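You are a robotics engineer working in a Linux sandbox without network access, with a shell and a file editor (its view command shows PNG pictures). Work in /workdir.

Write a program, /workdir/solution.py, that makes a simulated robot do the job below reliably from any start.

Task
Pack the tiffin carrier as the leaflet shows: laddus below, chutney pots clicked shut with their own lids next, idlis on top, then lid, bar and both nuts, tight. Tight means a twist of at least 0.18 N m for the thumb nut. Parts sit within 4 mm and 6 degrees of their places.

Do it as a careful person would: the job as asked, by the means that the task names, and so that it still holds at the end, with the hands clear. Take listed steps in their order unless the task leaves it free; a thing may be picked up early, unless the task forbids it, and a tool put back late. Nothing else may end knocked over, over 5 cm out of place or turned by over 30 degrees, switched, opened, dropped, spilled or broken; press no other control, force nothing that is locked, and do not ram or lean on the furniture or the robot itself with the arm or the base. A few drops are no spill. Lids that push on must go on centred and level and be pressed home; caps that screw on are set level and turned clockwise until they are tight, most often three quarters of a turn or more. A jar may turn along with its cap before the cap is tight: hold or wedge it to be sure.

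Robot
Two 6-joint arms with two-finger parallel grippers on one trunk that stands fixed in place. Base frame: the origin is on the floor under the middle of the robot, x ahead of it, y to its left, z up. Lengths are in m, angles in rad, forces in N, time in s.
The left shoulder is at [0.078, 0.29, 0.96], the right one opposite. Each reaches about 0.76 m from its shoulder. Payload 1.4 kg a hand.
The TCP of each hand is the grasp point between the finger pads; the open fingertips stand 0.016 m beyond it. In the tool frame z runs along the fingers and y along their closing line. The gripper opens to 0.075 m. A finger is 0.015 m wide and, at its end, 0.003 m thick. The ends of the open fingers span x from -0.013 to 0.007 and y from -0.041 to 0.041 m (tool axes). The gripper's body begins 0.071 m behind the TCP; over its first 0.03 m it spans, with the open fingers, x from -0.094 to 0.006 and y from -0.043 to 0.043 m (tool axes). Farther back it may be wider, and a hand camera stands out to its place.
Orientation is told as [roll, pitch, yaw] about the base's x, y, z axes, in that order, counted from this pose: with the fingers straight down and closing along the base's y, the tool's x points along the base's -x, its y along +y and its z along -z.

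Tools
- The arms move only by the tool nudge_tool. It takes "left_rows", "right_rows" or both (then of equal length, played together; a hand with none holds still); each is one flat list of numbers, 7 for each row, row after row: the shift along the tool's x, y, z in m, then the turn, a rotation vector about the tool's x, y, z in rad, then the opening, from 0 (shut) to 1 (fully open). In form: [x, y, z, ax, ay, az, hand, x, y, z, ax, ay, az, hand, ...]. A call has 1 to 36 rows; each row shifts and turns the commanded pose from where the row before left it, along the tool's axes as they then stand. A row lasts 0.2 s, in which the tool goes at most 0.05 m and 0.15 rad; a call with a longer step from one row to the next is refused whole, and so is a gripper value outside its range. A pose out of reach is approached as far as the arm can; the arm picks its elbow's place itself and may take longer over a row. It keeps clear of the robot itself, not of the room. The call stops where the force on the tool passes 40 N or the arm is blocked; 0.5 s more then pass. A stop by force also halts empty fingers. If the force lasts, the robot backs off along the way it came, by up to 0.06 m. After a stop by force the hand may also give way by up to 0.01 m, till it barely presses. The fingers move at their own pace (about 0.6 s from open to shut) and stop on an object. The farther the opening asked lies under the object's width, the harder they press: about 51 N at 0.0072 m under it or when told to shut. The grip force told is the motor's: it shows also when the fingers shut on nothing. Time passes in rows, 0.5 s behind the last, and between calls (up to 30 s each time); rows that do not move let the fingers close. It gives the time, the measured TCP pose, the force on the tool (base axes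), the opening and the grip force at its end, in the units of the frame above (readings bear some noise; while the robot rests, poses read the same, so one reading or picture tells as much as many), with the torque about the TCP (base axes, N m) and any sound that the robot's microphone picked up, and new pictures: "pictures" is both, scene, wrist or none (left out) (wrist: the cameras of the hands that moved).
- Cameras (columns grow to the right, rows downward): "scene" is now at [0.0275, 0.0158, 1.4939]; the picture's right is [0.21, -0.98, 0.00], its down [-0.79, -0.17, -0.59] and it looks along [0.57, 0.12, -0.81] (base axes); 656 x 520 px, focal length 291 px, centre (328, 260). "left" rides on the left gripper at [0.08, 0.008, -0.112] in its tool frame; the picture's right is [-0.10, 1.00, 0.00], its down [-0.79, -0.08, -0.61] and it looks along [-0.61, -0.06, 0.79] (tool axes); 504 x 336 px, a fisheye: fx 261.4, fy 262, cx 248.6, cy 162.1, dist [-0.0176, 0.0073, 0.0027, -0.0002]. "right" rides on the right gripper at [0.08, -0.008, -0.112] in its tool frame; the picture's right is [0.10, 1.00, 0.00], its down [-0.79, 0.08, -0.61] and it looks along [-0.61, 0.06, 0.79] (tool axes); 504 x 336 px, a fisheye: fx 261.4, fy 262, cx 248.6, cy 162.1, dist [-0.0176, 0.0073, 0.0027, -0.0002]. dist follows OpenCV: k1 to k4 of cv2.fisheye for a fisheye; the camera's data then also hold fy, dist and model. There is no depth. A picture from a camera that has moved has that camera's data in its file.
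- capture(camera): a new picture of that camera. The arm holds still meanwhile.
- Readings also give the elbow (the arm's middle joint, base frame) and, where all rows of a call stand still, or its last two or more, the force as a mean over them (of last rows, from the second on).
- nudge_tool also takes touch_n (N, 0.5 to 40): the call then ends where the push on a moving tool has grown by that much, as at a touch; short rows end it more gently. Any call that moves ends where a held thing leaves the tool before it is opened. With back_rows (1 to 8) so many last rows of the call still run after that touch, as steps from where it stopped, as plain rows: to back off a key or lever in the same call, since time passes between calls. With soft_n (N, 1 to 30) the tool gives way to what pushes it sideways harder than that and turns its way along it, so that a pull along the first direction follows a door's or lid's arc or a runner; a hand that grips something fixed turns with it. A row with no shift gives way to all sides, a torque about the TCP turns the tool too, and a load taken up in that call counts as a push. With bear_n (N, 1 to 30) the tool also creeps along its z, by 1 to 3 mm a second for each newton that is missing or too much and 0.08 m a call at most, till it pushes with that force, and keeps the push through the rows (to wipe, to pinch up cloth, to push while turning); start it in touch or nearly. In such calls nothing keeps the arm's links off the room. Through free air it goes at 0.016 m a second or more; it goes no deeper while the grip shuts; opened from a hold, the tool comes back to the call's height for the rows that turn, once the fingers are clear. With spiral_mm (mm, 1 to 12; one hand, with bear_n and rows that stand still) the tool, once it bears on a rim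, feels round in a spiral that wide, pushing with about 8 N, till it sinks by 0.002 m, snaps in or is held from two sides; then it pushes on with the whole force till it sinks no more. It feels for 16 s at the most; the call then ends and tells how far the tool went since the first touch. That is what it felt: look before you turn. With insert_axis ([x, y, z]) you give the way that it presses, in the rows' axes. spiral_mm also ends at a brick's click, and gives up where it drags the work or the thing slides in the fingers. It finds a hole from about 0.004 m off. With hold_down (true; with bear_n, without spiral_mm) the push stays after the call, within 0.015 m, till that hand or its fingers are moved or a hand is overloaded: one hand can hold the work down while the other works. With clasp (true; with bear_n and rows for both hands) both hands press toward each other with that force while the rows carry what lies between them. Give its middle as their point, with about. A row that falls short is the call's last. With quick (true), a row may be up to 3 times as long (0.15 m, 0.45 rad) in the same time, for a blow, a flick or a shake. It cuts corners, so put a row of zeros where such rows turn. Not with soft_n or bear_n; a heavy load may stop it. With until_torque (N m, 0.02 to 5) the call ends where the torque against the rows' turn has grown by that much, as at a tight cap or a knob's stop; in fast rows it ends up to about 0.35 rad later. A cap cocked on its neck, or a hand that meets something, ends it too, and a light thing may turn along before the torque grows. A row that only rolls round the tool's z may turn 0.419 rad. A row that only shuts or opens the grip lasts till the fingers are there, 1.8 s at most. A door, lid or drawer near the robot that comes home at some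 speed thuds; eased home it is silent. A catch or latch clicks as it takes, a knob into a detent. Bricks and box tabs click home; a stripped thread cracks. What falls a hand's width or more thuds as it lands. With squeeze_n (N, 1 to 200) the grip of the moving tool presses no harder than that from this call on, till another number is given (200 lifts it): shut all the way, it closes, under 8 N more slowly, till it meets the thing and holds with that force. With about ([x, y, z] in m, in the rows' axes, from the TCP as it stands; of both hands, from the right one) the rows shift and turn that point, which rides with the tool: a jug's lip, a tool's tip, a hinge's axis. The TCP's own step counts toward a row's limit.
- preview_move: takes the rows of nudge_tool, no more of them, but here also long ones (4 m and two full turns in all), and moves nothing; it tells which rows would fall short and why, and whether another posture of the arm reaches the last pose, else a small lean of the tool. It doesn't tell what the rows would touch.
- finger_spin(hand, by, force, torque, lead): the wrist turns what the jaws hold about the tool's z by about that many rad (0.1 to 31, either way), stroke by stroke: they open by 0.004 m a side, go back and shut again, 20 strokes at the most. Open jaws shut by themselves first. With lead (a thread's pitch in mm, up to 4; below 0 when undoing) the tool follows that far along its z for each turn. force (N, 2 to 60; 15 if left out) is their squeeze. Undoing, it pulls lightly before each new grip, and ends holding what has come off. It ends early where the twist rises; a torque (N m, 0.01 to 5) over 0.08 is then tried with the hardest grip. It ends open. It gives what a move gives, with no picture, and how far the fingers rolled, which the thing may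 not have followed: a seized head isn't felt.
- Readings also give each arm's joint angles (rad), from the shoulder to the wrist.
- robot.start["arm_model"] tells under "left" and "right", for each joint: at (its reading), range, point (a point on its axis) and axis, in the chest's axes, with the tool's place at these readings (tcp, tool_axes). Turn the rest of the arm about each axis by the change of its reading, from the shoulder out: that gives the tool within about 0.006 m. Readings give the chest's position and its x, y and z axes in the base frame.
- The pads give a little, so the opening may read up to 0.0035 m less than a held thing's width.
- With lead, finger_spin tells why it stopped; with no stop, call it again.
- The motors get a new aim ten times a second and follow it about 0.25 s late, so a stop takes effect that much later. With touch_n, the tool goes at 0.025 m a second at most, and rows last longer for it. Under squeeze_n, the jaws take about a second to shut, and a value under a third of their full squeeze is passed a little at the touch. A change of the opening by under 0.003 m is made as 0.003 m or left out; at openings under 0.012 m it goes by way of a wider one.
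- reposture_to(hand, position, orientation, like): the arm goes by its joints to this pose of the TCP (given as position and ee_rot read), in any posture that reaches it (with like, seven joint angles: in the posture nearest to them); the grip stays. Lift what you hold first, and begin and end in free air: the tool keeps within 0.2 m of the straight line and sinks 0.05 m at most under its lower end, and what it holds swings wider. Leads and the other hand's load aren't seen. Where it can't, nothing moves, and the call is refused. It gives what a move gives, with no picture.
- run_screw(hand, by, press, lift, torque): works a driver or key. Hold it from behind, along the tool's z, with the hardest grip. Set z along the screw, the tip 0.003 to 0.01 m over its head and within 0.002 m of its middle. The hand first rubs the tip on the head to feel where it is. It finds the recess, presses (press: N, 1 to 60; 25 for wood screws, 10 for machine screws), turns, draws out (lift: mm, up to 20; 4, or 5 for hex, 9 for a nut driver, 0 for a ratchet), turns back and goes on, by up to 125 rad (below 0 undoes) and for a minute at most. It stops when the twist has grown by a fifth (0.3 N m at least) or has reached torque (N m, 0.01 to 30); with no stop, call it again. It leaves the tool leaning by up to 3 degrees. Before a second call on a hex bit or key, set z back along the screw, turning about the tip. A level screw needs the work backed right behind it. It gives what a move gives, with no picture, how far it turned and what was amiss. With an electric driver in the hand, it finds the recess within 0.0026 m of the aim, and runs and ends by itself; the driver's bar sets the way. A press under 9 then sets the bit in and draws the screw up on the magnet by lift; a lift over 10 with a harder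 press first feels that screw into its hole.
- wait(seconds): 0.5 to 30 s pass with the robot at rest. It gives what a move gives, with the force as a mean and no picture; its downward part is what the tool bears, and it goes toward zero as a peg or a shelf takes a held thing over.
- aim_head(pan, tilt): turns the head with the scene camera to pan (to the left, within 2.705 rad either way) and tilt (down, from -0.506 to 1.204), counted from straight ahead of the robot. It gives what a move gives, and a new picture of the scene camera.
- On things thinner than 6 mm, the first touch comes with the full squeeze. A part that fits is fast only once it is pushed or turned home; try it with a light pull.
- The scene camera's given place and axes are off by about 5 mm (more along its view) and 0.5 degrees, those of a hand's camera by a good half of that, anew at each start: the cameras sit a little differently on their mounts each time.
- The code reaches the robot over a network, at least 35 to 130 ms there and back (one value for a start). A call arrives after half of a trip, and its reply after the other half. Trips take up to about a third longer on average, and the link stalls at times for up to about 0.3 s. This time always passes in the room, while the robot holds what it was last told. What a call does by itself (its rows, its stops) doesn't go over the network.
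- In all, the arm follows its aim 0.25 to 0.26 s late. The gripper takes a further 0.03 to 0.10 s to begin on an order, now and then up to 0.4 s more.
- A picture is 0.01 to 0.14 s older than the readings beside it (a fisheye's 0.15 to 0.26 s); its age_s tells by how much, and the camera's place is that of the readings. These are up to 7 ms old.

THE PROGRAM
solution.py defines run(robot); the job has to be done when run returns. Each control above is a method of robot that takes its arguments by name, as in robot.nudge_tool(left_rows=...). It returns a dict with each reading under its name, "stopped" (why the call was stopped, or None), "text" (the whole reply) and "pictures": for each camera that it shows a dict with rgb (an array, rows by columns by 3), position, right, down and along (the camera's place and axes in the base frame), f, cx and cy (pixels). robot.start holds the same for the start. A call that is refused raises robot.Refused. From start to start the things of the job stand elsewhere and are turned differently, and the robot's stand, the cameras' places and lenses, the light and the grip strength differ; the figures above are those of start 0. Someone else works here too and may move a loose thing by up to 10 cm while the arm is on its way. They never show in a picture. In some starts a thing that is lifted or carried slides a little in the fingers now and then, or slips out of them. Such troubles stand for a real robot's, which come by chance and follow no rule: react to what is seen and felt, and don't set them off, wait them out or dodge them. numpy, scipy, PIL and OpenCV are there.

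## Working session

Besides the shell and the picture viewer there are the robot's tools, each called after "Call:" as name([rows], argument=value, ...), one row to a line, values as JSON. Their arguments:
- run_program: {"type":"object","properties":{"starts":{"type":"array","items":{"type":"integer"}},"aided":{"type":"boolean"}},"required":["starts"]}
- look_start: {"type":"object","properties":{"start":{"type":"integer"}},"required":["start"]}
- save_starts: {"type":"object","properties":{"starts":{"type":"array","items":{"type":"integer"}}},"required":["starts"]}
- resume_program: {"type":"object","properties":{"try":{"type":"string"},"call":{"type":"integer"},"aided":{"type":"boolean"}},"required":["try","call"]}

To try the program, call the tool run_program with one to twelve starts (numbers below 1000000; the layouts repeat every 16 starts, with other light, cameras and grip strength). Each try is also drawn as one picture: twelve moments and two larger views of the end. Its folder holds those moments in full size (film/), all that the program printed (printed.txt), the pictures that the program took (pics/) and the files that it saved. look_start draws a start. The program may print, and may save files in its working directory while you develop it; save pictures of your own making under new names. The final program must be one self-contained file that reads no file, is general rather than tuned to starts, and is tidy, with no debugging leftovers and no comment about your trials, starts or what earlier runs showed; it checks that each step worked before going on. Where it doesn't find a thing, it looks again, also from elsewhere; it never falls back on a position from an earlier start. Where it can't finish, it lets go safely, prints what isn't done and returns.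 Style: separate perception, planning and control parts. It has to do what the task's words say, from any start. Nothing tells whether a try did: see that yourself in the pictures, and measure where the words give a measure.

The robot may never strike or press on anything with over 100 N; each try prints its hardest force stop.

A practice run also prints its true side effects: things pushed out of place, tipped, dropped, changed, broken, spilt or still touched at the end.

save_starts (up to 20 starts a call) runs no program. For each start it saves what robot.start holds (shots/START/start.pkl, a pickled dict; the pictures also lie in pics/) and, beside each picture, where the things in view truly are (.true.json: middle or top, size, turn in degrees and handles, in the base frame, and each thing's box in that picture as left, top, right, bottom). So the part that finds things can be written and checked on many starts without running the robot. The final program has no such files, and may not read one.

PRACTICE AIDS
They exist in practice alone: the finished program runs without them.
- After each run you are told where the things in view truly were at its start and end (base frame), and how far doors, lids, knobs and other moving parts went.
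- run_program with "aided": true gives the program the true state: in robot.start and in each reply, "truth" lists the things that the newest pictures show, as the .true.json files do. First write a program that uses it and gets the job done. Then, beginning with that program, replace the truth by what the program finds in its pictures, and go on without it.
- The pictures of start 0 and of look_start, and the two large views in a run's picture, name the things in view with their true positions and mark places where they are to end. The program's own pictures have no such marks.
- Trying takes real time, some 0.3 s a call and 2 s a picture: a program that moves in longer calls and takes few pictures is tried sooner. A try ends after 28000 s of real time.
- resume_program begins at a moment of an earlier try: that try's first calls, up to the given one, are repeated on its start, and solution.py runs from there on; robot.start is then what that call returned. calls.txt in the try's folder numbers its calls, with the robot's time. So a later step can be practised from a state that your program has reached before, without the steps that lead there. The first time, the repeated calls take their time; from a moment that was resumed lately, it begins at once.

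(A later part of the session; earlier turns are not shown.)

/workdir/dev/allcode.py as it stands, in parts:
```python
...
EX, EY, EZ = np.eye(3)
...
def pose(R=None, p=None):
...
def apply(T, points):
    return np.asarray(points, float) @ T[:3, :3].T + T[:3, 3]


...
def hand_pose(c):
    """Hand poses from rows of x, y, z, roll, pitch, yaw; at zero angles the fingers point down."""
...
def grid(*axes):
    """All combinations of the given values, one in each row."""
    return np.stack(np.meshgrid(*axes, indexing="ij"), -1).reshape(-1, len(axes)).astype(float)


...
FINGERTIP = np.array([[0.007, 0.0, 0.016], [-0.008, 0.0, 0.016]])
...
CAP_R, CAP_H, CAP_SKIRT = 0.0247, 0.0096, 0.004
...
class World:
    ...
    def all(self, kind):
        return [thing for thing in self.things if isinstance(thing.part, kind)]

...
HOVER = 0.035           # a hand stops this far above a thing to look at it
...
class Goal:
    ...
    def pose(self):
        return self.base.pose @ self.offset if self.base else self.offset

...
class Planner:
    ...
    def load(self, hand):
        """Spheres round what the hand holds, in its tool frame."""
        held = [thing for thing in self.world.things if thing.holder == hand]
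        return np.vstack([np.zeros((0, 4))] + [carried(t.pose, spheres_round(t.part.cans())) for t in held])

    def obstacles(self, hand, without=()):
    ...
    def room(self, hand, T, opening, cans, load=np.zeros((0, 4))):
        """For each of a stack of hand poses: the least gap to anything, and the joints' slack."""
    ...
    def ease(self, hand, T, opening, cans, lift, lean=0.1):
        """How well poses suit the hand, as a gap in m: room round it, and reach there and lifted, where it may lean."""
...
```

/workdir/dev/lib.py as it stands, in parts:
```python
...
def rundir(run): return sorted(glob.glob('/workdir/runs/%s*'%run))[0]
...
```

```bash
cd /workdir; cat src/d_picture.py | sed -n 100,240p; cat dev/lib.py
```

```text
    def is_free(self, pixels):
        return self.free[self.index(pixels)] > 0

    def has_colour(self, pixels, colour):
        rgb = self.rgb[self.index(pixels)]
        level, logs = rgb.mean(-1), np.log(rgb + 6)
        hue = logs[..., [0, 2]] - logs[..., 1:2]
        nearest = np.array(list(HUES))[np.linalg.norm(hue[..., None, :] - list(HUES.values()), axis=-1).argmin(-1)]
        if colour == "white":
            return (nearest == "grey") & (level > 115)
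        if colour == "black":
            return ((nearest == "grey") | (nearest == "purple")) & (level < 60)
        return nearest == colour

    def line_strength(self, points, across):
        """How clearly a thin line runs through these points (camera's frame)."""
        at = [self.pixel(points + k * across) for k in (-0.003, -0.0007, 0.0007, 0.003)]
        levels = np.log(np.array([self.rgb[self.index(a)].mean(-1) + 10 for a in at]))
        return np.abs(np.diff(levels, axis=0)).sum(0) - np.abs(levels[0] - levels[3]), self.is_free(at[1])

    def shade_at(self, pixels, rows):
        rows_each = self.free.shape[0]
        v = np.clip(pixels[..., 1], 0, rows_each - 1) + rows * rows_each
        return cv2.remap(self.shades, np.float32(pixels[..., 0]), np.float32(v), cv2.INTER_LINEAR,
                         borderMode=cv2.BORDER_REPLICATE)

    def project_edges(self, points, along, out):
        """Pixels, tangents and outward normals of edge points given in the camera's frame."""
        at = self.pixel(points)
        tangent = unit(self.pixel(points + 1e-4 * along) - at)
        normal = tangent[..., ::-1] * [1, -1]
        normal *= np.sign((normal * (self.pixel(points + 1e-4 * out) - at)).sum(-1, keepdims=True) + 1e-15)
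        return at, tangent, normal

    def falls(self, scan, tangent, rows):
        """How fast a shade falls outward along each scan line."""
        profile = sum(self.shade_at(scan + k * tangent[:, None], rows) for k in (-1.2, 0.0, 1.2)) / 3
        return (profile[:, :-4] - profile[:, 4:]) / 2

    @staticmethod
    def best_peaks(fall, least, steps, weights):
        before, middle, after = fall[:, :-2], fall[:, 1:-1], fall[:, 2:]
        score = np.where((middle >= before) & (middle > after) & (middle > least), middle, 0) * weights
        best = np.arange(len(fall)), score.argmax(1)
        fine = 0.25 * (before - after)[best] / np.minimum((before - 2 * middle + after)[best], -1e-6)
        return steps[best[1]] + fine, score[best] > 0

    def seek_edges(self, at, tangent, normal, rows, reach, lenient=True):
        """How far outward the best edge lies from each pixel, within reach; NaN where there is none.
        If lenient, a step in brightness will do where a coloured part has its own colour behind it."""
        steps = np.arange(-reach - 1.5, reach + 1.6, 0.5)
        scan, steps = at[:, None] + steps[:, None] * normal[:, None], steps[3:-3]
        weights = self.is_free(scan[:, 3:-3]) * np.exp(-0.5 * (steps / reach) ** 2)
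        fall, bright = self.falls(scan, tangent, rows[:, None]), 110 * np.abs(self.falls(scan, tangent, GLARE_ROW))
        fall = np.where(rows[:, None] == SHADE_ROW["shiny"], np.hypot(np.maximum(fall, 0), bright), fall)
        offset, found = self.best_peaks(fall, LEAST_CONTRAST[rows, None], steps, weights)
        grey_offset, on_grey = self.best_peaks(bright, 2.5, steps, weights)
        on_grey &= ~found & ((rows == SHADE_ROW["steel"]) & (reach < 3.6) | (rows < SHADE_ROW["purple"]) & lenient)
        offset, found = np.where(on_grey, grey_offset, offset), found | on_grey
        inner, outer = self.shade_at(at[:, None] + (offset[:, None] + [-2.5, 2.5])[..., None] * normal[:, None], GLARE_ROW).T
        return np.where(found, offset - (inner - outer), np.nan)


def rough_tray_pose(picture, guess, doubt):
    """The pose near a poor guess that has purple inside the tray's rim and wood round it, and its doubt."""
    points, _, out, _ = joined(Tray().outline(None))
    pixels = np.moveaxis(np.indices(picture.free.shape)[::-1], 0, -1)
    signs = (np.float32(picture.has_colour(pixels, "purple")) - picture.has_colour(pixels, "wood")) * picture.free
    dice, best, spread = np.random.default_rng(0), np.zeros(6), 1.5 * doubt
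    for margin in (0.024, 0.016, 0.010, 0.007, 0.005, 0.004):
        offs = dice.multivariate_normal(best, spread, 700, check_valid="ignore")
        R = Rotation.from_rotvec(offs[:, 3:]).as_matrix().transpose(0, 2, 1)
        scores = -0.002 * (offs @ np.linalg.pinv(doubt) * offs).sum(1)
        for k in (-1.0, -0.4, 0.4, 1.0):
            seen = apply(guess, (points + k * margin * out) @ R + offs[:, None, :3])
            scores -= np.sign(k) * signs[picture.index(picture.pixel(seen))].mean(1) / 4
        elite = offs[np.argsort(-scores)[:35]]
        best, spread = elite.mean(0), 1.5 * np.cov(elite.T) + 0.002 * doubt
    return guess @ small_move(best), spread + 0.01 * doubt


class Sighting:
    """The pose of a part in the camera's frame, fitted to its edges in one picture."""

    def __init__(self, picture, part, guess, doubt, shown, lenient=True):
        self.pose, self.support, self.share = guess, 0, 0.0
        self.expected = 0
        reach = None
        while reach != 2.0:
            R = self.pose[:3, :3]
            points, along, out, rows = (a[shown] for a in joined(part.outline(inverse(self.pose)[:3, 3])))
            seen = apply(self.pose, points)
            at, tangent, normal = picture.project_edges(seen, along @ R.T, out @ R.T)
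            scale = picture.focal[0] / np.linalg.norm(seen, axis=1)
            if reach is None:
                reach = self.first_reach(points, scale, doubt)
            else:
                reach = max(0.6 * reach, 2.0)
            free = picture.is_free(at)
            offset = picture.seek_edges(at, tangent, normal, rows, reach, lenient)
            found = free & ~np.isnan(offset)
            self.expected = int(free.sum())
            if found.sum() < 6:
                return
            edge = at[found] + offset[found, None] * normal[found]
            planes = unit(np.cross(picture.ray(edge), along[found] @ R.T))
            planes *= (np.sign((planes * (out[found] @ R.T)).sum(1)) * scale[found])[:, None]
            spacing = np.median(np.linalg.norm(np.diff(at, axis=0), axis=1))
            for width in (reach / 2, reach / 3, max(reach / 5, 0.6)):
                miss = (planes * apply(self.pose, points[found])).sum(1)
                local = planes @ self.pose[:3, :3]
                J = np.c_[local, np.cross(points[found], local)]
                weight = min(spacing / 3, 1.0) / (1 + (miss / (2 * width)) ** 2) ** 2 / max(width * 0.8, PIXEL_NOISE) ** 2
                H, slope = self.information(J, miss, weight, normal[found])
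                moved = move_of(inverse(guess) @ self.pose)
                step = doubt @ np.linalg.solve(np.eye(6) + H @ doubt, H @ moved - slope) - moved
                self.pose = guess @ small_move(moved + step)
        values, axes = np.linalg.eigh(H)
        sure = values > 1e-9 * values[-1]
        self.rows = (axes[:, sure] * np.sqrt(values[sure])).T
        self.rest = -(axes[:, sure] / np.sqrt(values[sure])).T @ (slope + H @ step)
        miss = miss + J @ step
        self.support = int((np.abs(miss - np.clip(np.median(miss), -0.6, 0.6)) < 0.8).sum())
        self.share = self.support / self.expected

    @staticmethod
    def first_reach(points, scale, doubt):
        spread = [np.trace(G @ doubt @ G.T) for G in (np.c_[np.eye(3), -skew(p)] for p in points[::7])]
        return float(np.clip(2.0 * np.sqrt(max(spread)) * np.median(scale), 3.5, 40.0))

    @staticmethod
    def information(J, miss, weight, normals):
        """Normal equations, less what a common bias of the edges or of the shape could explain."""
        bias = np.c_[0.25 * np.ones(len(J)), 0.12 * normals, J * np.r_[[0.00012] * 3, [0.002] * 3]]
        A = np.c_[J, miss]
        cross = A.T @ (bias * weight[:, None])
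        M = A.T @ (A * weight[:, None]) - cross @ np.linalg.solve(np.eye(9) + bias.T @ (bias * weight[:, None]), cross.T)
        return M[:6, :6], M[:6, 6]


import glob, pickle, sys, time
sys.path.insert(0,'/workdir/dev')
from allcode import *
import allcode
def stream(f):
    with open(f,'rb') as h:
        while True:
            try: yield pickle.load(h)
            except EOFError: return
def rundir(run): return sorted(glob.glob('/workdir/runs/%s*'%run))[0]
def snaps(run,want=None):
    C={n:r for n,_,_,r in stream(rundir(run)+'/calls.pkl') if r.get('pictures') and (want is None or n in want)}
    return {n:(cam,C[n]['pictures'][cam],w) for n,cam,_,w in stream(rundir(run)+'/snaps.pkl') if n in C}
def ck(run,n=''): return pickle.load(open(sorted(glob.glob(rundir(run)+'/ck_%s*.pkl'%n))[-1],'rb'))[3]
np.set_printoptions(precision=2,suppress=True,linewidth=220)
def overlay(w,pic,sc=2,things=None,rot=True):
    im=cv2.resize((255*(np.clip(pic.rgb[...,::-1],0,255)/255.)**.75).astype(np.uint8),None,fx=sc,fy=sc,interpolation=cv2.INTER_CUBIC)
    e=cv2.resize(pic.free,None,fx=sc,fy=sc,interpolation=cv2.INTER_NEAREST); im[cv2.morphologyEx(e,cv2.MORPH_GRADIENT,np.ones((2,2),np.uint8))>0]=(255,200,0)
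    for t in things or w.things:
        if t.lost or t.covered: continue
        T=w.where(t); sh=w.shown(pic,t.part,T,[t])
        if not sh.any(): continue
        T=inverse(w.camera(pic))@T; X,D,O,rows=(a[sh] for a in joined(t.part.outline(inverse(T)[:3,3])))
        at,ta,n=pic.project_edges(apply(T,X),D@T[:3,:3].T,O@T[:3,:3].T); off=pic.seek_edges(at,ta,n,rows,2.0)
        for a,o,f in zip(at,off,pic.is_free(at)):
            if f: cv2.circle(im,tuple(np.round(((a+.5)*sc-.5)*16).astype(int)),int(8+2*sc),(0,255,0) if abs(o)<.8 else (0,0,255),-1,cv2.LINE_AA,shift=4)
    return cv2.rotate(im,cv2.ROTATE_180) if rot and pic.camera!='scene' else im
def tile(a,cols,out='/workdir/dev/v.png'):
    h=max(i.shape[0] for i in a); w=max(i.shape[1] for i in a); a=[np.pad(i,((0,h-i.shape[0]),(0,w-i.shape[1]),(0,0))) for i in a]
    while len(a)%cols: a.append(a[0]*0)
    cv2.imwrite(out,np.vstack([np.hstack(a[i:i+cols]) for i in range(0,len(a),cols)]))
```

```bash
cd /workdir; export OMP_NUM_THREADS=1 OPENBLAS_NUM_THREADS=1; cat > dev/push0.py <<'E'
from lib import *
import os
def cks(run,tag):
    for f in sorted(glob.glob(rundir(run)+'/ck_*.pkl')):
        c=pickle.load(open(f,'rb'))
        if c[2]==tag: return c[3]
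def one(run):
    j=cks(run,14); w,P=j.world,j.planner; arm=w.arms['right']; out=run+' '
    if j is None: return ''
    for cap in w.all(Cap):
        pot=[p for p in w.all(Pot) if p.part.colour==cap.part.colour][0]; top=apply(cap.pose,EZ*CAP_H); cans=P.obstacles('right',[pot,cap]); out+='\n   r%.2f '%np.hypot(*(top-arm.kin.shoulder)[:2])
        for tilt in (.2,.3,.4,.5,.6,.7):
            T=hand_pose(grid([top[0]],[top[1]],[top[2]],[0],[-tilt],np.arange(24)*np.pi/12))@pose(p=-FINGERTIP[0]); e=P.ease('right',T,0.,cans,HOVER); i=e.argmax()
            g,s=P.room('right',T[i][None],0.,cans); out+='| e%.0f g%.0f s%.2f '%(e[i]*1e3,g[0]*1e3,s[0])
    return out
if __name__=='__main__':
    import multiprocessing
    for l in multiprocessing.Pool(2).imap(one,[os.path.basename(d) for d in sorted(glob.glob('/workdir/runs/024*'))]): print(l)
E
python3 dev/push0.py; awk '/STEP 13/{f=1} /STEP 14/{exit} f' runs/024_start16/log.txt | grep -v pulse | cut -c1-190
```

```text
024_start10 
   r0.42 | e7 g10 s0.32 | e4 g6 s0.32 | e2 g3 s0.40 | e3 g6 s0.44 | e4 g10 s0.50 | e3 g10 s0.55 
   r0.42 | e5 g9 s0.31 | e3 g7 s0.28 | e3 g4 s0.40 | e3 g6 s0.46 | e6 g11 s0.50 | e5 g13 s0.54 
024_start11 
   r0.46 | e7 g11 s0.22 | e4 g6 s0.21 | e1 g3 s0.32 | e3 g6 s0.39 | e4 g10 s0.43 | e4 g12 s0.49 
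   r0.46 | e5 g11 s0.22 | e3 g7 s0.22 | e3 g5 s0.33 | e4 g7 s0.39 | e5 g12 s0.44 | e5 g13 s0.48 
024_start12 
   r0.46 | e7 g9 s0.21 | e5 g8 s0.21 | e2 g4 s0.31 | e3 g8 s0.36 | e4 g11 s0.42 | e4 g10 s0.48 
   r0.46 | e5 g10 s0.21 | e3 g6 s0.19 | e2 g2 s0.31 | e4 g7 s0.38 | e5 g9 s0.42 | e5 g12 s0.46 
024_start13 
   r0.49 | e7 g11 s0.13 | e5 g7 s0.11 | e1 g2 s0.27 | e4 g8 s0.32 | e3 g8 s0.39 | e4 g13 s0.43 
   r0.49 | e5 g11 s0.12 | e3 g8 s0.12 | e2 g3 s0.26 | e5 g8 s0.31 | e5 g10 s0.38 | e5 g11 s0.41 
024_start14 
   r0.39 | e7 g10 s0.36 | e5 g7 s0.36 | e1 g3 s0.44 | e3 g8 s0.48 | e4 g9 s0.53 | e3 g13 s0.57 
   r0.39 | e5 g10 s0.36 | e4 g8 s0.34 | e4 g5 s0.44 | e4 g7 s0.49 | e6 g12 s0.53 | e5 g14 s0.57 
024_start15 
   r0.47 | e6 g13 s0.11 | e4 g6 s0.09 | e1 g3 s0.26 | e3 g8 s0.32 | e3 g8 s0.38 | e4 g13 s0.43 
   r0.48 | e5 g11 s0.11 | e3 g8 s0.11 | e2 g4 s0.25 | e5 g8 s0.31 | e5 g10 s0.38 | e5 g11 s0.40 
024_start16 
   r0.54 | e-111 g-30 s-1.00 | e-111 g-30 s-1.00 | e0 g1 s0.06 | e3 g6 s0.16 | e4 g11 s0.24 | e4 g12 s0.31 
   r0.53 | e-111 g-30 s-1.00 | e-111 g-30 s-1.00 | e2 g3 s0.07 | e4 g7 s0.17 | e6 g11 s0.24 | e5 g13 s0.30 
024_start22 
   r0.43 | e7 g12 s0.27 | e4 g6 s0.26 | e1 g3 s0.36 | e3 g7 s0.41 | e4 g10 s0.47 | e3 g9 s0.51 
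   r0.43 | e5 g10 s0.27 | e3 g8 s0.26 | e3 g5 s0.36 | e5 g8 s0.42 | e6 g12 s0.46 | e5 g14 s0.50 
[329] STEP 13 the green pot's lid
[330]   move r 24 [ 570. -202.  798.] err [1.3 0.2 1.1] 0.5deg dq [ 0. -4.  4. -9.  0.  1.] bend 0.83 F [3.1, 0.2, -0.7] w 60.5
[331] look r cam 1.2mm 0.04deg tra:96 fra:50 idl:97 idl:100 idl:83 redC:93 greC:98 nut:91 nut:100 idl:92 bar:78 pot:74 div!17
[332]   move r 7 [ 568. -203.  762.] err [-1.  -0.4 -1.5] 0.3deg dq [-0.  0.  5. -4.  1.  3.] bend 0.86 F [5.8, 0.2, -0.9] w 60.5
[334] look r cam 1.1mm 0.14deg tra:96 fra:50 idl:87 redC:94 greC:52 nut:91 nut:80 idl:63 bar:71 pot:56
[336]   move r 7 [ 571. -202.  803.] err [2.9 0.  4.2] 0.7deg dq [-1. -5. -7. -0. -1. -2.] bend 0.81 F [2.6, -0.7, -1.0] w 48.6
[337] look r cam 0.4mm 0.09deg tra:96 fra:61 idl:97 idl:96 idl:83 redC:100 greC:100(0.4,1.1) nut:89 nut:100 idl:92 bar:91 pot:60 div!21
[338]   move r 26 [395. 105. 884.] err [ 0.2 -1.3 -3.2] 0.5deg dq [-1.  2.  7. -4.  5.  2.] bend 0.64 F [-1.6, -2.2, -1.6] w 48.6
[339] look r cam 0.8mm 0.11deg tra:100 fra:68 greC:89(0.2,0.3) red:100(1.2,0.4) gre:87 pot:87 div:77
[341]   move r 8 [394. 106. 846.] err [-1.1 -0.8 -2.5] 0.6deg dq [ 0.  6. -3.  6.  0.  1.] bend 0.75 F [0.4, -0.4, -1.1] w 48.6
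[342] look r cam 0.1mm 0.03deg greC:86(0.3,0.2) red:100(1.0,1.8) pot:74(0.8,1.9) div:77
[345] look r cam 0.2mm 0.06deg greC:83(0.2,0.0) red:100 pot:73 div:82
[346]   move r 5 [394. 107. 846.] err [1.  1.  3.2] 0.4deg dq [-0. -3. -6.  2. -0.  0.] bend 0.74 F [-6.3, -4.6, -2.5] w 48.6
[346]   DIP green pot lid [ 0.1 -0.8  0.6] frame unseen 0.39
[346]   LEAVE green pot lid [  0.8  -0.2   4.6   1.5   8.8 -33.5]
[349]   move r 8 [394. 107. 886.] err [0.  0.1 2.3] 0.2deg dq [ 0. -5. -0.  2. -0. -0.] bend 0.62 F [6.4, 5.0, 1.7] w 53.6
[350] look r cam 0.4mm 0.07deg tra:100 fra:87 greC:70(1.1,2.3) red:100 pot:80 div:78
[351]   move r 31 [392. 117. 877.] err [0.2 1.7 2.4] 0.7deg dq [  0.  -9.   9. -11.  -5.  -0.] bend 0.44 F [-1.3, -1.5, -0.7] w 0.3
[352] look r cam 1.0mm 0.28deg tra:76 fra:58(2.1,0.3) greC:74(2.0,0.9) red:81(1.7,0.4) pot:75(1.4,0.9) div:67
[353]   move r 6 [393. 118. 857.] err [0.2 1.  3.7] 0.4deg dq [-0. -5. -4.  3. -4. -0.] bend 0.55 F [-4.5, -4.5, -0.5] w 0.3
[355]    >> nudge_tool None ['heard: snap']
[356]   move r 3 [393. 117. 851.] err [0.6 0.4 3.8] 0.1deg dq [ -0.   1. -17.  14.   0.   2.] bend 0.56 F [0.8, 0.5, 1.3] w 0.3
[357]   move r 6 [393. 116. 870.] err [ 0.1 -1.  -5.7] 0.7deg dq [-2. 15. -8.  4. -1. -1.] bend 0.44 F [-0.7, -0.4, -1.1] w 0.3
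[358] look r cam 0.2mm 0.13deg tra:76 fra:74(2.0,0.5) greC:74(1.9,1.0) red:82(1.7,0.5) pot:92(1.7,0.6) div:52
[358] CHECKPOINT 13
[358] TRUE frame [411. 103.] -42.0| tin(1,-0,z9,y0) tin(1,-1,z54,y1) laddu(29,23,z13,t6) laddu(-21,24,z15) laddu(25,-23,z15,t1) laddu(-20,-22,z15) pot(-26,-1,z60) pot(27,0,z60)
```

```bash
cd /workdir; export OMP_NUM_THREADS=1 OPENBLAS_NUM_THREADS=1; grep -h -E "APPROVE idli" runs/024_start*/log.txt runs/023_start*/log.txt | awk '{printf "%s ", $0; if(NR%2==0)print ""}' | sed 's/APPROVE idli//g' | tr -s ' ' | cut -c1-200; awk '/STEP 18/{f=1} /STEP 19/{exit} f' runs/024_start10/log.txt | cut -c1-190 | tail -24;  awk '/STEP 16/{f=1} /STEP 17/{exit} f' runs/024_start11/log.txt | cut -c1-190 | tail -22
```

```text
[425] [-2.1 1.6 0.1 -0. 0. -0. ] 0.96 [447] [ 1.2 0.7 -0.5 0. 0. 0. ] 0.96 
[477] [-5.4 -3.1 -0.4 0. 0. -0. ] 0.79 [498] [ 1.3 0.8 0.2 0. -0. -0. ] 0.88 
[409] [3.3 5.1 1.3 0. 0. 0. ] 0.93 [434] [ 0.1 -3.1 -1.2 -0. -0. 0. ] 0.93 
[459] [-1.1 1.4 -0.1 -0. 0. 0. ] 0.83 [482] [ 0.4 0.9 -0.3 -0. 0. 0. ] 0.79 
[526] [ 0.5 1.2 -0.3 -0.5 -1. 0.3] 0.81 [547] [ 0.4 -0.4 -0.2 -0. 0. 0. ] 0.81 
[575] [ 0.4 0.1 -0.5 -0. -0. -0. ] 0.76 [603] [ 2. 2.4 0.5 -0. 0. 0. ] 0.64 
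[369] [ 0.8 -1.2 -0.3 -0. 0. 0. ] 0.81 [389] [ 0.4 1.4 0.3 -0. 0. -0. ] 0.73 
[409] [ 2. 3.1 0.9 -0. 0. -0. ] 0.52 [429] [ 0.3 1. -0.1 0. 0. -0. ] 0.88 
[377] [-0.5 0.7 -0.1 -0. 0. 0. ] 0.89 [396] [ 0.3 1.8 0.2 -0. 0. -0. ] 0.74 
[416] [-0.7 1.3 -0.5 -0. 0. -0. ] 0.81 [434] [-0.3 0.7 -0.3 0. -0. -0. ] 0.72 
[401] [ 0.8 0.1 -0.1 -0. -0. 0. ] 0.89 [425] [ 0.3 -0.2 0.2 0. -0. -0. ] 0.73 
[446] [ 1.1 0.8 0.2 -0. -0. 0. ] 0.75 [469] [ 3. 3. 1.1 0. -0. -0. ] 0.58 
[445] [ 1.2 0.7 0.7 -0. 0. 0. ] 0.63 [473] [-1.8 2.6 1.4 0. -0. 0. ] 0.61 
[494] [-0.5 0.1 0.1 0. 0. 0. ] 0.52 [521] [-1. 1.9 0.6 -0.8 0.8 6.4] 0.83 
[512] [ 0.4 1.3 -0.3 0. -0. 0. ] 0.85 [535] [ 0.9 0.3 -0.2 0. -0. 0. ] 0.85 
[559] [ 1.1 2.8 0.2 0. -0. 0. ] 0.68 [582] [ 1.1 1.1 -0.4 0. -0. -0. ] 0.84 
[537] [1.3 0.3 0.4 0. 0. 0. ] 0.89 [559] [-1.9 2.2 1.3 0. 0. -0. ] 0.50 
[584] [ 2.7 -0.5 0.3 0. -0. 0. ] 0.83 [606] [-0.5 0.9 0.9 -0. -0. -0. ] 0.83 
[371] [-1.1 -0.9 -0.1 0. -0. 0. ] 0.85 [399] [ 0.8 0.1 -0.6 0. 0. 0. ] 0.79 
[417] [-0.2 -0.6 -0.3 -0. -0. -0. ] 0.62 [435] [ 0. -0.4 -0.4 0. 0. -0. ] 0.92 
[378] [-0.4 0.2 0.1 -0. -0. -0. ] 0.85 [398] [ 0.3 0.3 -0. -0. 0. 0. ] 0.89 
[416] [-0.3 0.3 0.1 0. 0. -0. ] 0.67 [445] [-5.9 1.4 -0.1 -0.9 -1.1 2.7] 0.65 
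[446] [ 1.7 -0.2 -0.2 -0. 0. 0. ] 0.96 [469] [-0.4 1. -0.1 -0. -0. -0. ] 0.96 
[489] [-1.4 1.6 -0.2 0. -0. 0. ] 0.88 [507] [-0.1 -0.3 -0.5 0. 0. 0. ] 0.76 
[405] [-0.8 -1.7 -0.2 -0. 0. 0. ] 0.81 [430] [-0.1 -0.5 -0. 0. 0. -0. ] 0.90 
[452] [-0.4 2.7 0.3 0. 0. 0. ] 0.56 [473] [ 2.8 -1.5 -0.4 0. -0. -0. ] 0.60 
[353] [-1.4 -0.5 -0.3 -0. -0. -0. ] 0.89 [378] [ 2.6 -0.4 -0.7 -0. -0. 0. ] 0.93 
[398] [ 0.5 0.4 0. -0. -0. -0. ] 0.72 [418] [ 1.6 1.3 -0.1 -0. 0. -0. ] 0.72 
[459] look r cam 0.6mm 0.04deg tra:98 idl:100(0.2,0.4) bar:94 nut:89 nut:85
[460]   move r 24 [318.   0. 925.] err [ 0.7 -0.3 -0.4] 0.3deg dq [-1. -4.  8. -8.  2.  2.] bend 0.95 F [-3.0, -3.1, -2.8] w 35.9
[461] look r cam 1.0mm 0.15deg tra:100 tra:92 fra:98 idl:69(0.3,1.0) bar:100 div:81
[461]   settle True 0 pulses [-0.   0.   0.1 -3.3 22.1  4.1] -> [-0.   0.   0.1 -3.3 22.1  4.1]
[462]   move r 10 [317.   0. 880.] err [-0.1 -0.1 -0.9] 0.4deg dq [ 1.  2.  1. -1.  2. -4.] bend 1.07 F [-0.2, -1.7, -0.7] w 35.9
[463] look r cam 1.0mm 0.19deg tra:100 fra:96 idl!31(0.1,0.0) idl:69(1.4,0.1) bar:96 div:66
[464]      pulse [  0.    0.    5.9  15.1 -15.2   0. ] got [  1.1  -0.1  12.5   6.7 -12.    0.2]
[465]      pulse [ 0.  -3.9  0.   2.8 -2.7  0. ] got [-4.2 -1.   0.8 -2.7 -1.5 -1. ]
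[466]      pulse [ 0.  -3.6  0.   4.7 -7.8  0. ] got [ 1.  -5.6 -0.8  5.6 -4.4  0.7]
[467]      pulse [  0.    2.7   0.    0.   -4.  -10.8] got [ -0.5   6.9  -0.9   1.2  -6.2 -12.9]
[468]      pulse [ 0.  -4.   0.   1.4  0.  -9.9] got [-0.6 -0.3 -0.1  1.   0.1 -7.8]
[469]      pulse [ 0.   0.  -5.5  5.3 -1.1  0. ] got [ 0.5 -0.4 -5.6  6.9 -1.8  0.5]
[470]      pulse [  0.    0.    0.    0.   -1.5 -15.1] got [  1.9  -0.5   0.5  -2.1   0.2 -15.1]
[471]      pulse [-3.   0.   0.   0.   0.  15.5] got [-1.5 -0.  -0.   0.4  0.7 15.5]
[471]   settle False 8 pulses [ -5.7  -2.8  -1.  -40.4 119.2   1.8] -> [  0.5  -0.1  -0.1 -39.6  85.8 -15. ]
[472]   move r 9 [315.  -4. 874.] err [-0.7 -0.7 -0.3] 0.3deg dq [ 0.  1.  0.  4. -0. -1.] bend 0.94 F [-1.7, -2.0, -1.4] w 35.9
[473]      pulse [ 0.   0.  -2.  -2.1  0.  -3.4] got [ 2.7 -1.6 -1.4 -2.3  2.5 -0.1]
[473]   settle True 1 pulses [ 0.8  0.8  0.2  3.9 -3.4 -1.1] -> [ 0.4 -0.2 -0.4  1.4  1.3 -3.3]
[473]   LEAVE idli [-0.4  0.2  5.4 -1.2 -1.5  3.3]
[476]   move r 11 [314.  -4. 926.] err [-0.1 -0.1  0.2] 0.2deg dq [ 1.  1. -3.  3.  1. -1.] bend 0.75 F [2.8, 0.9, -0.6] w 43.0
[477] look r cam 0.7mm 0.13deg tra:100 tra:86 fra:98(2.6,1.9) idl:90(1.7,1.9) idl:79(7.0,1.9) idl:100 idl:70(3.1,1.9) bar:100 div:86(2.6,1.9)
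[477]   APPROVE idli [-5.4 -3.1 -0.4  0.   0.  -0. ] 0.79
[477] CHECKPOINT 18
[477] TRUE frame [312.  32.] -37.0| tin(1,1,z9,y0) tin(1,1,z54,y0) tin(0,0,z99,y0) laddu(-21,-21,z13,t4) laddu(-23,24,z15,t1) idli(24,20,z105) laddu(25,23,z14,t4) idli(-22,22,z105) laddu(24,
[393] look r cam 0.3mm 0.10deg tra:98 fra:92(1.1,0.0) idl:100(0.1,0.2) idl:75 idl:100 bar:94 nut:70 nut:91
[394]   move r 32 [348.  84. 926.] err [-0.   0.4 -0. ] 0.3deg dq [  1.   6. -10.   7.   2.  -3.] bend 0.57 F [3.7, 5.0, 2.2] w 35.1
[395] look r cam 0.3mm 0.08deg tra:100 tra:100 fra:84(1.3,0.1) idl:57(0.1,0.1) idl:100 div:86(1.5,0.3) div:81(1.3,0.2) lid:97
[395]   settle True 0 pulses [-0.3  1.1  0.3  6.2 -0.5 -8. ] -> [-0.3  1.1  0.3  6.2 -0.5 -8. ]
[396]   move r 10 [348.  85. 881.] err [-0.3 -0.2  0.5] 0.1deg dq [ 0. -3.  3. -1. -1.  2.] bend 0.77 F [0.4, 1.4, -0.7] w 35.1
[397] look r cam 1.1mm 0.14deg tra:100 tra:100 fra:50 idl!0(0.1,0.0) idl:100 div:76 div:97 lid:93
[398]      pulse [  4.5   0.    3.2   0.  -15.    9. ] got [  5.8  -1.    1.   -0.6 -12.5   8.1]
[399]      pulse [ 0.   2.7  0.   0.  -7.4 13.1] got [-1.4  0.1  5.6 -0.7 -6.3 12.4]
[400]      pulse [  0.    0.   -1.6   0.   -3.7 -13.9] got [  1.   -0.3  -0.1  -0.4  -3.7 -12.8]
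[400]   settle True 3 pulses [-5.9  2.4 -2.  22.8 23.8 -7.3] -> [ 0.5  0.1  0.2 14.1  3.1 -4.3]
[401]   move r 3 [341.  86. 876.] err [-0.6 -0.8  2.9] 0.5deg dq [  2. -16.  17.  -9.   4.   0.] bend 0.84 F [-2.7, -4.6, -1.6] w 35.1
[402]      pulse [ 0.   6.6  0.  -4.5  0.  -6.1] got [-0.8  4.   0.3 -4.3  3.3 -6. ]
[403]      pulse [ 0.   2.3  0.   0.  -4.8 -3.9] got [-0.5 -0.2  0.1  0.2  0.1 -0.4]
[404]      pulse [ 0.   2.4  0.   0.  -6.  -4.6] got [ 2.5 -1.3  1.8 -0.5 -0.3 -4.9]
[405]      pulse [ 0.   3.2  0.   0.   0.  -5.6] got [-0.3  0.6  3.2 -4.5  1.8 -4.1]
[405]   settle True 4 pulses [ 0.5  0.7 -2.9 -3.7  7.6 -1.7] -> [ -0.7  -0.   -0.5  -1.8  12.5 -17.5]
[405]   LEAVE idli [ -0.1  -0.7   5.5 -12.5   0.5  17.6]
[408]   move r 11 [343.  89. 926.] err [0.6 1.5 0.5] 0.3deg dq [ 1.  4. -8.  0.  0. -3.] bend 0.63 F [3.9, 5.6, 2.3] w 43.2
[409] look r cam 0.6mm 0.15deg tra:100 tra:100 fra:61 idl:93(7.0,0.1) idl:100 div:84 div:84 lid:96
[409]   APPROVE idli [3.3 5.1 1.3 0.  0.  0. ] 0.93
[409] CHECKPOINT 16
[409] TRUE frame [318.  74.] 145.0| tin(-1,-1,z9,y0) tin(-1,0,z54,y0) tin(-0,0,z99,y0) laddu(20,-22,z14,t2) laddu(23,22,z14,t1) laddu(-23,-23,z15,t1) idli(-19,-22,z99,t23) laddu(-25,22,z14,t
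```

```bash
cd /workdir; cat dev/food4.py dev/tz.py; export OMP_NUM_THREADS=1; python3 dev/food4.py idli 024_start10 024_start11 | cut -c1-400
```

```text
exec(open('/workdir/dev/lib.py').read())
import re
for run in sys.argv[2:]:
    log = open(rundir(run) + '/log.txt').read(); st = [(int(a),int(b)) for a, b in re.findall(r'\[(\d+)\] STEP (\d+)', log)]
    hist = {}
    for n, name, kw, r in stream(rundir(run) + '/calls.pkl'):
        T = r.get('truth') or []
        for x in T:
            if x['name'] == sys.argv[1]:
                c = np.array(x['centre']); tins = [t for t in T if t['name'] == 'divided tin' and np.hypot(*(np.array(t['centre']) - c)[:2]) < .05 and 0 < c[2] - t['foot_top_z'][0] < (.0245 if x['name']=='laddu' else .0185)]
                if tins:
                    t = tins[0]; p = apply(inverse(flat_pose(*t['centre'][:2], 0, np.radians(wrap(t['yaw'] + 40, 180) - 40))), c)[:2]
                    hist.setdefault(tuple(np.sign(p).astype(int)), []).append((n, (p - .023*np.sign(p)) * 1e3, r.get('clock')))
    print(run)
    for k,v in hist.items():
        out=[]; last=None
        for n,p,c in v:
            if last is None or np.linalg.norm(p-last)>1.7: out.append('s%d/%d(%.0f,%.0f)'%(max(b for a,b in st if a<n),n,*p)); last=p
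        print('  ',*k,' '.join(out))
# usage: tz.py cols half size name run:call:call  zoom on a thing (name substring), raw if half<0
exec(open('/workdir/dev/oz.py').read().split("if __name__")[0])
ims=[]; cols,half,size=[float(a) for a in sys.argv[1:4]]
for spec in sys.argv[5:]:
    run,*ns=spec.split(':'); ns=list(map(int,ns)); S=snaps(run,ns)
    for n in ns:
        cam,shot,w=S[n]; p=w.develop(cam,shot); w.observe(p,2)
        ts=[t for t in w.things if sys.argv[4].rstrip('$') in t.part.name and (not sys.argv[4].endswith('$') or t.part.name.endswith(sys.argv[4][:-1]))]
        t=min(ts,key=lambda t:np.linalg.norm(w.where(t)[:3,3]-w.arms[cam].tool()[:3,3]))
        im=zoom_at(w,p,apply(w.where(t),EZ*t.part.face),abs(half)/1e3,int(size),dots=half>0); cv2.putText(im,'%d'%n,(5,18),0,.55,(0,255,255),2); ims.append(im)
tile(ims,int(cols))
024_start10
   1 1 s16/423(-1,-3)
   -1 1 s17/445(-0,-1)
   1 -1 s18/475(-1,-6) s26/915(-3,-7)
   -1 -1 s19/496(2,1)
024_start11
   -1 1 s17/432(-5,-1)
   1 -1 s18/457(-1,-2)
   -1 -1 s19/480(1,-1)
   1 1 s26/928(-2,-2)
```

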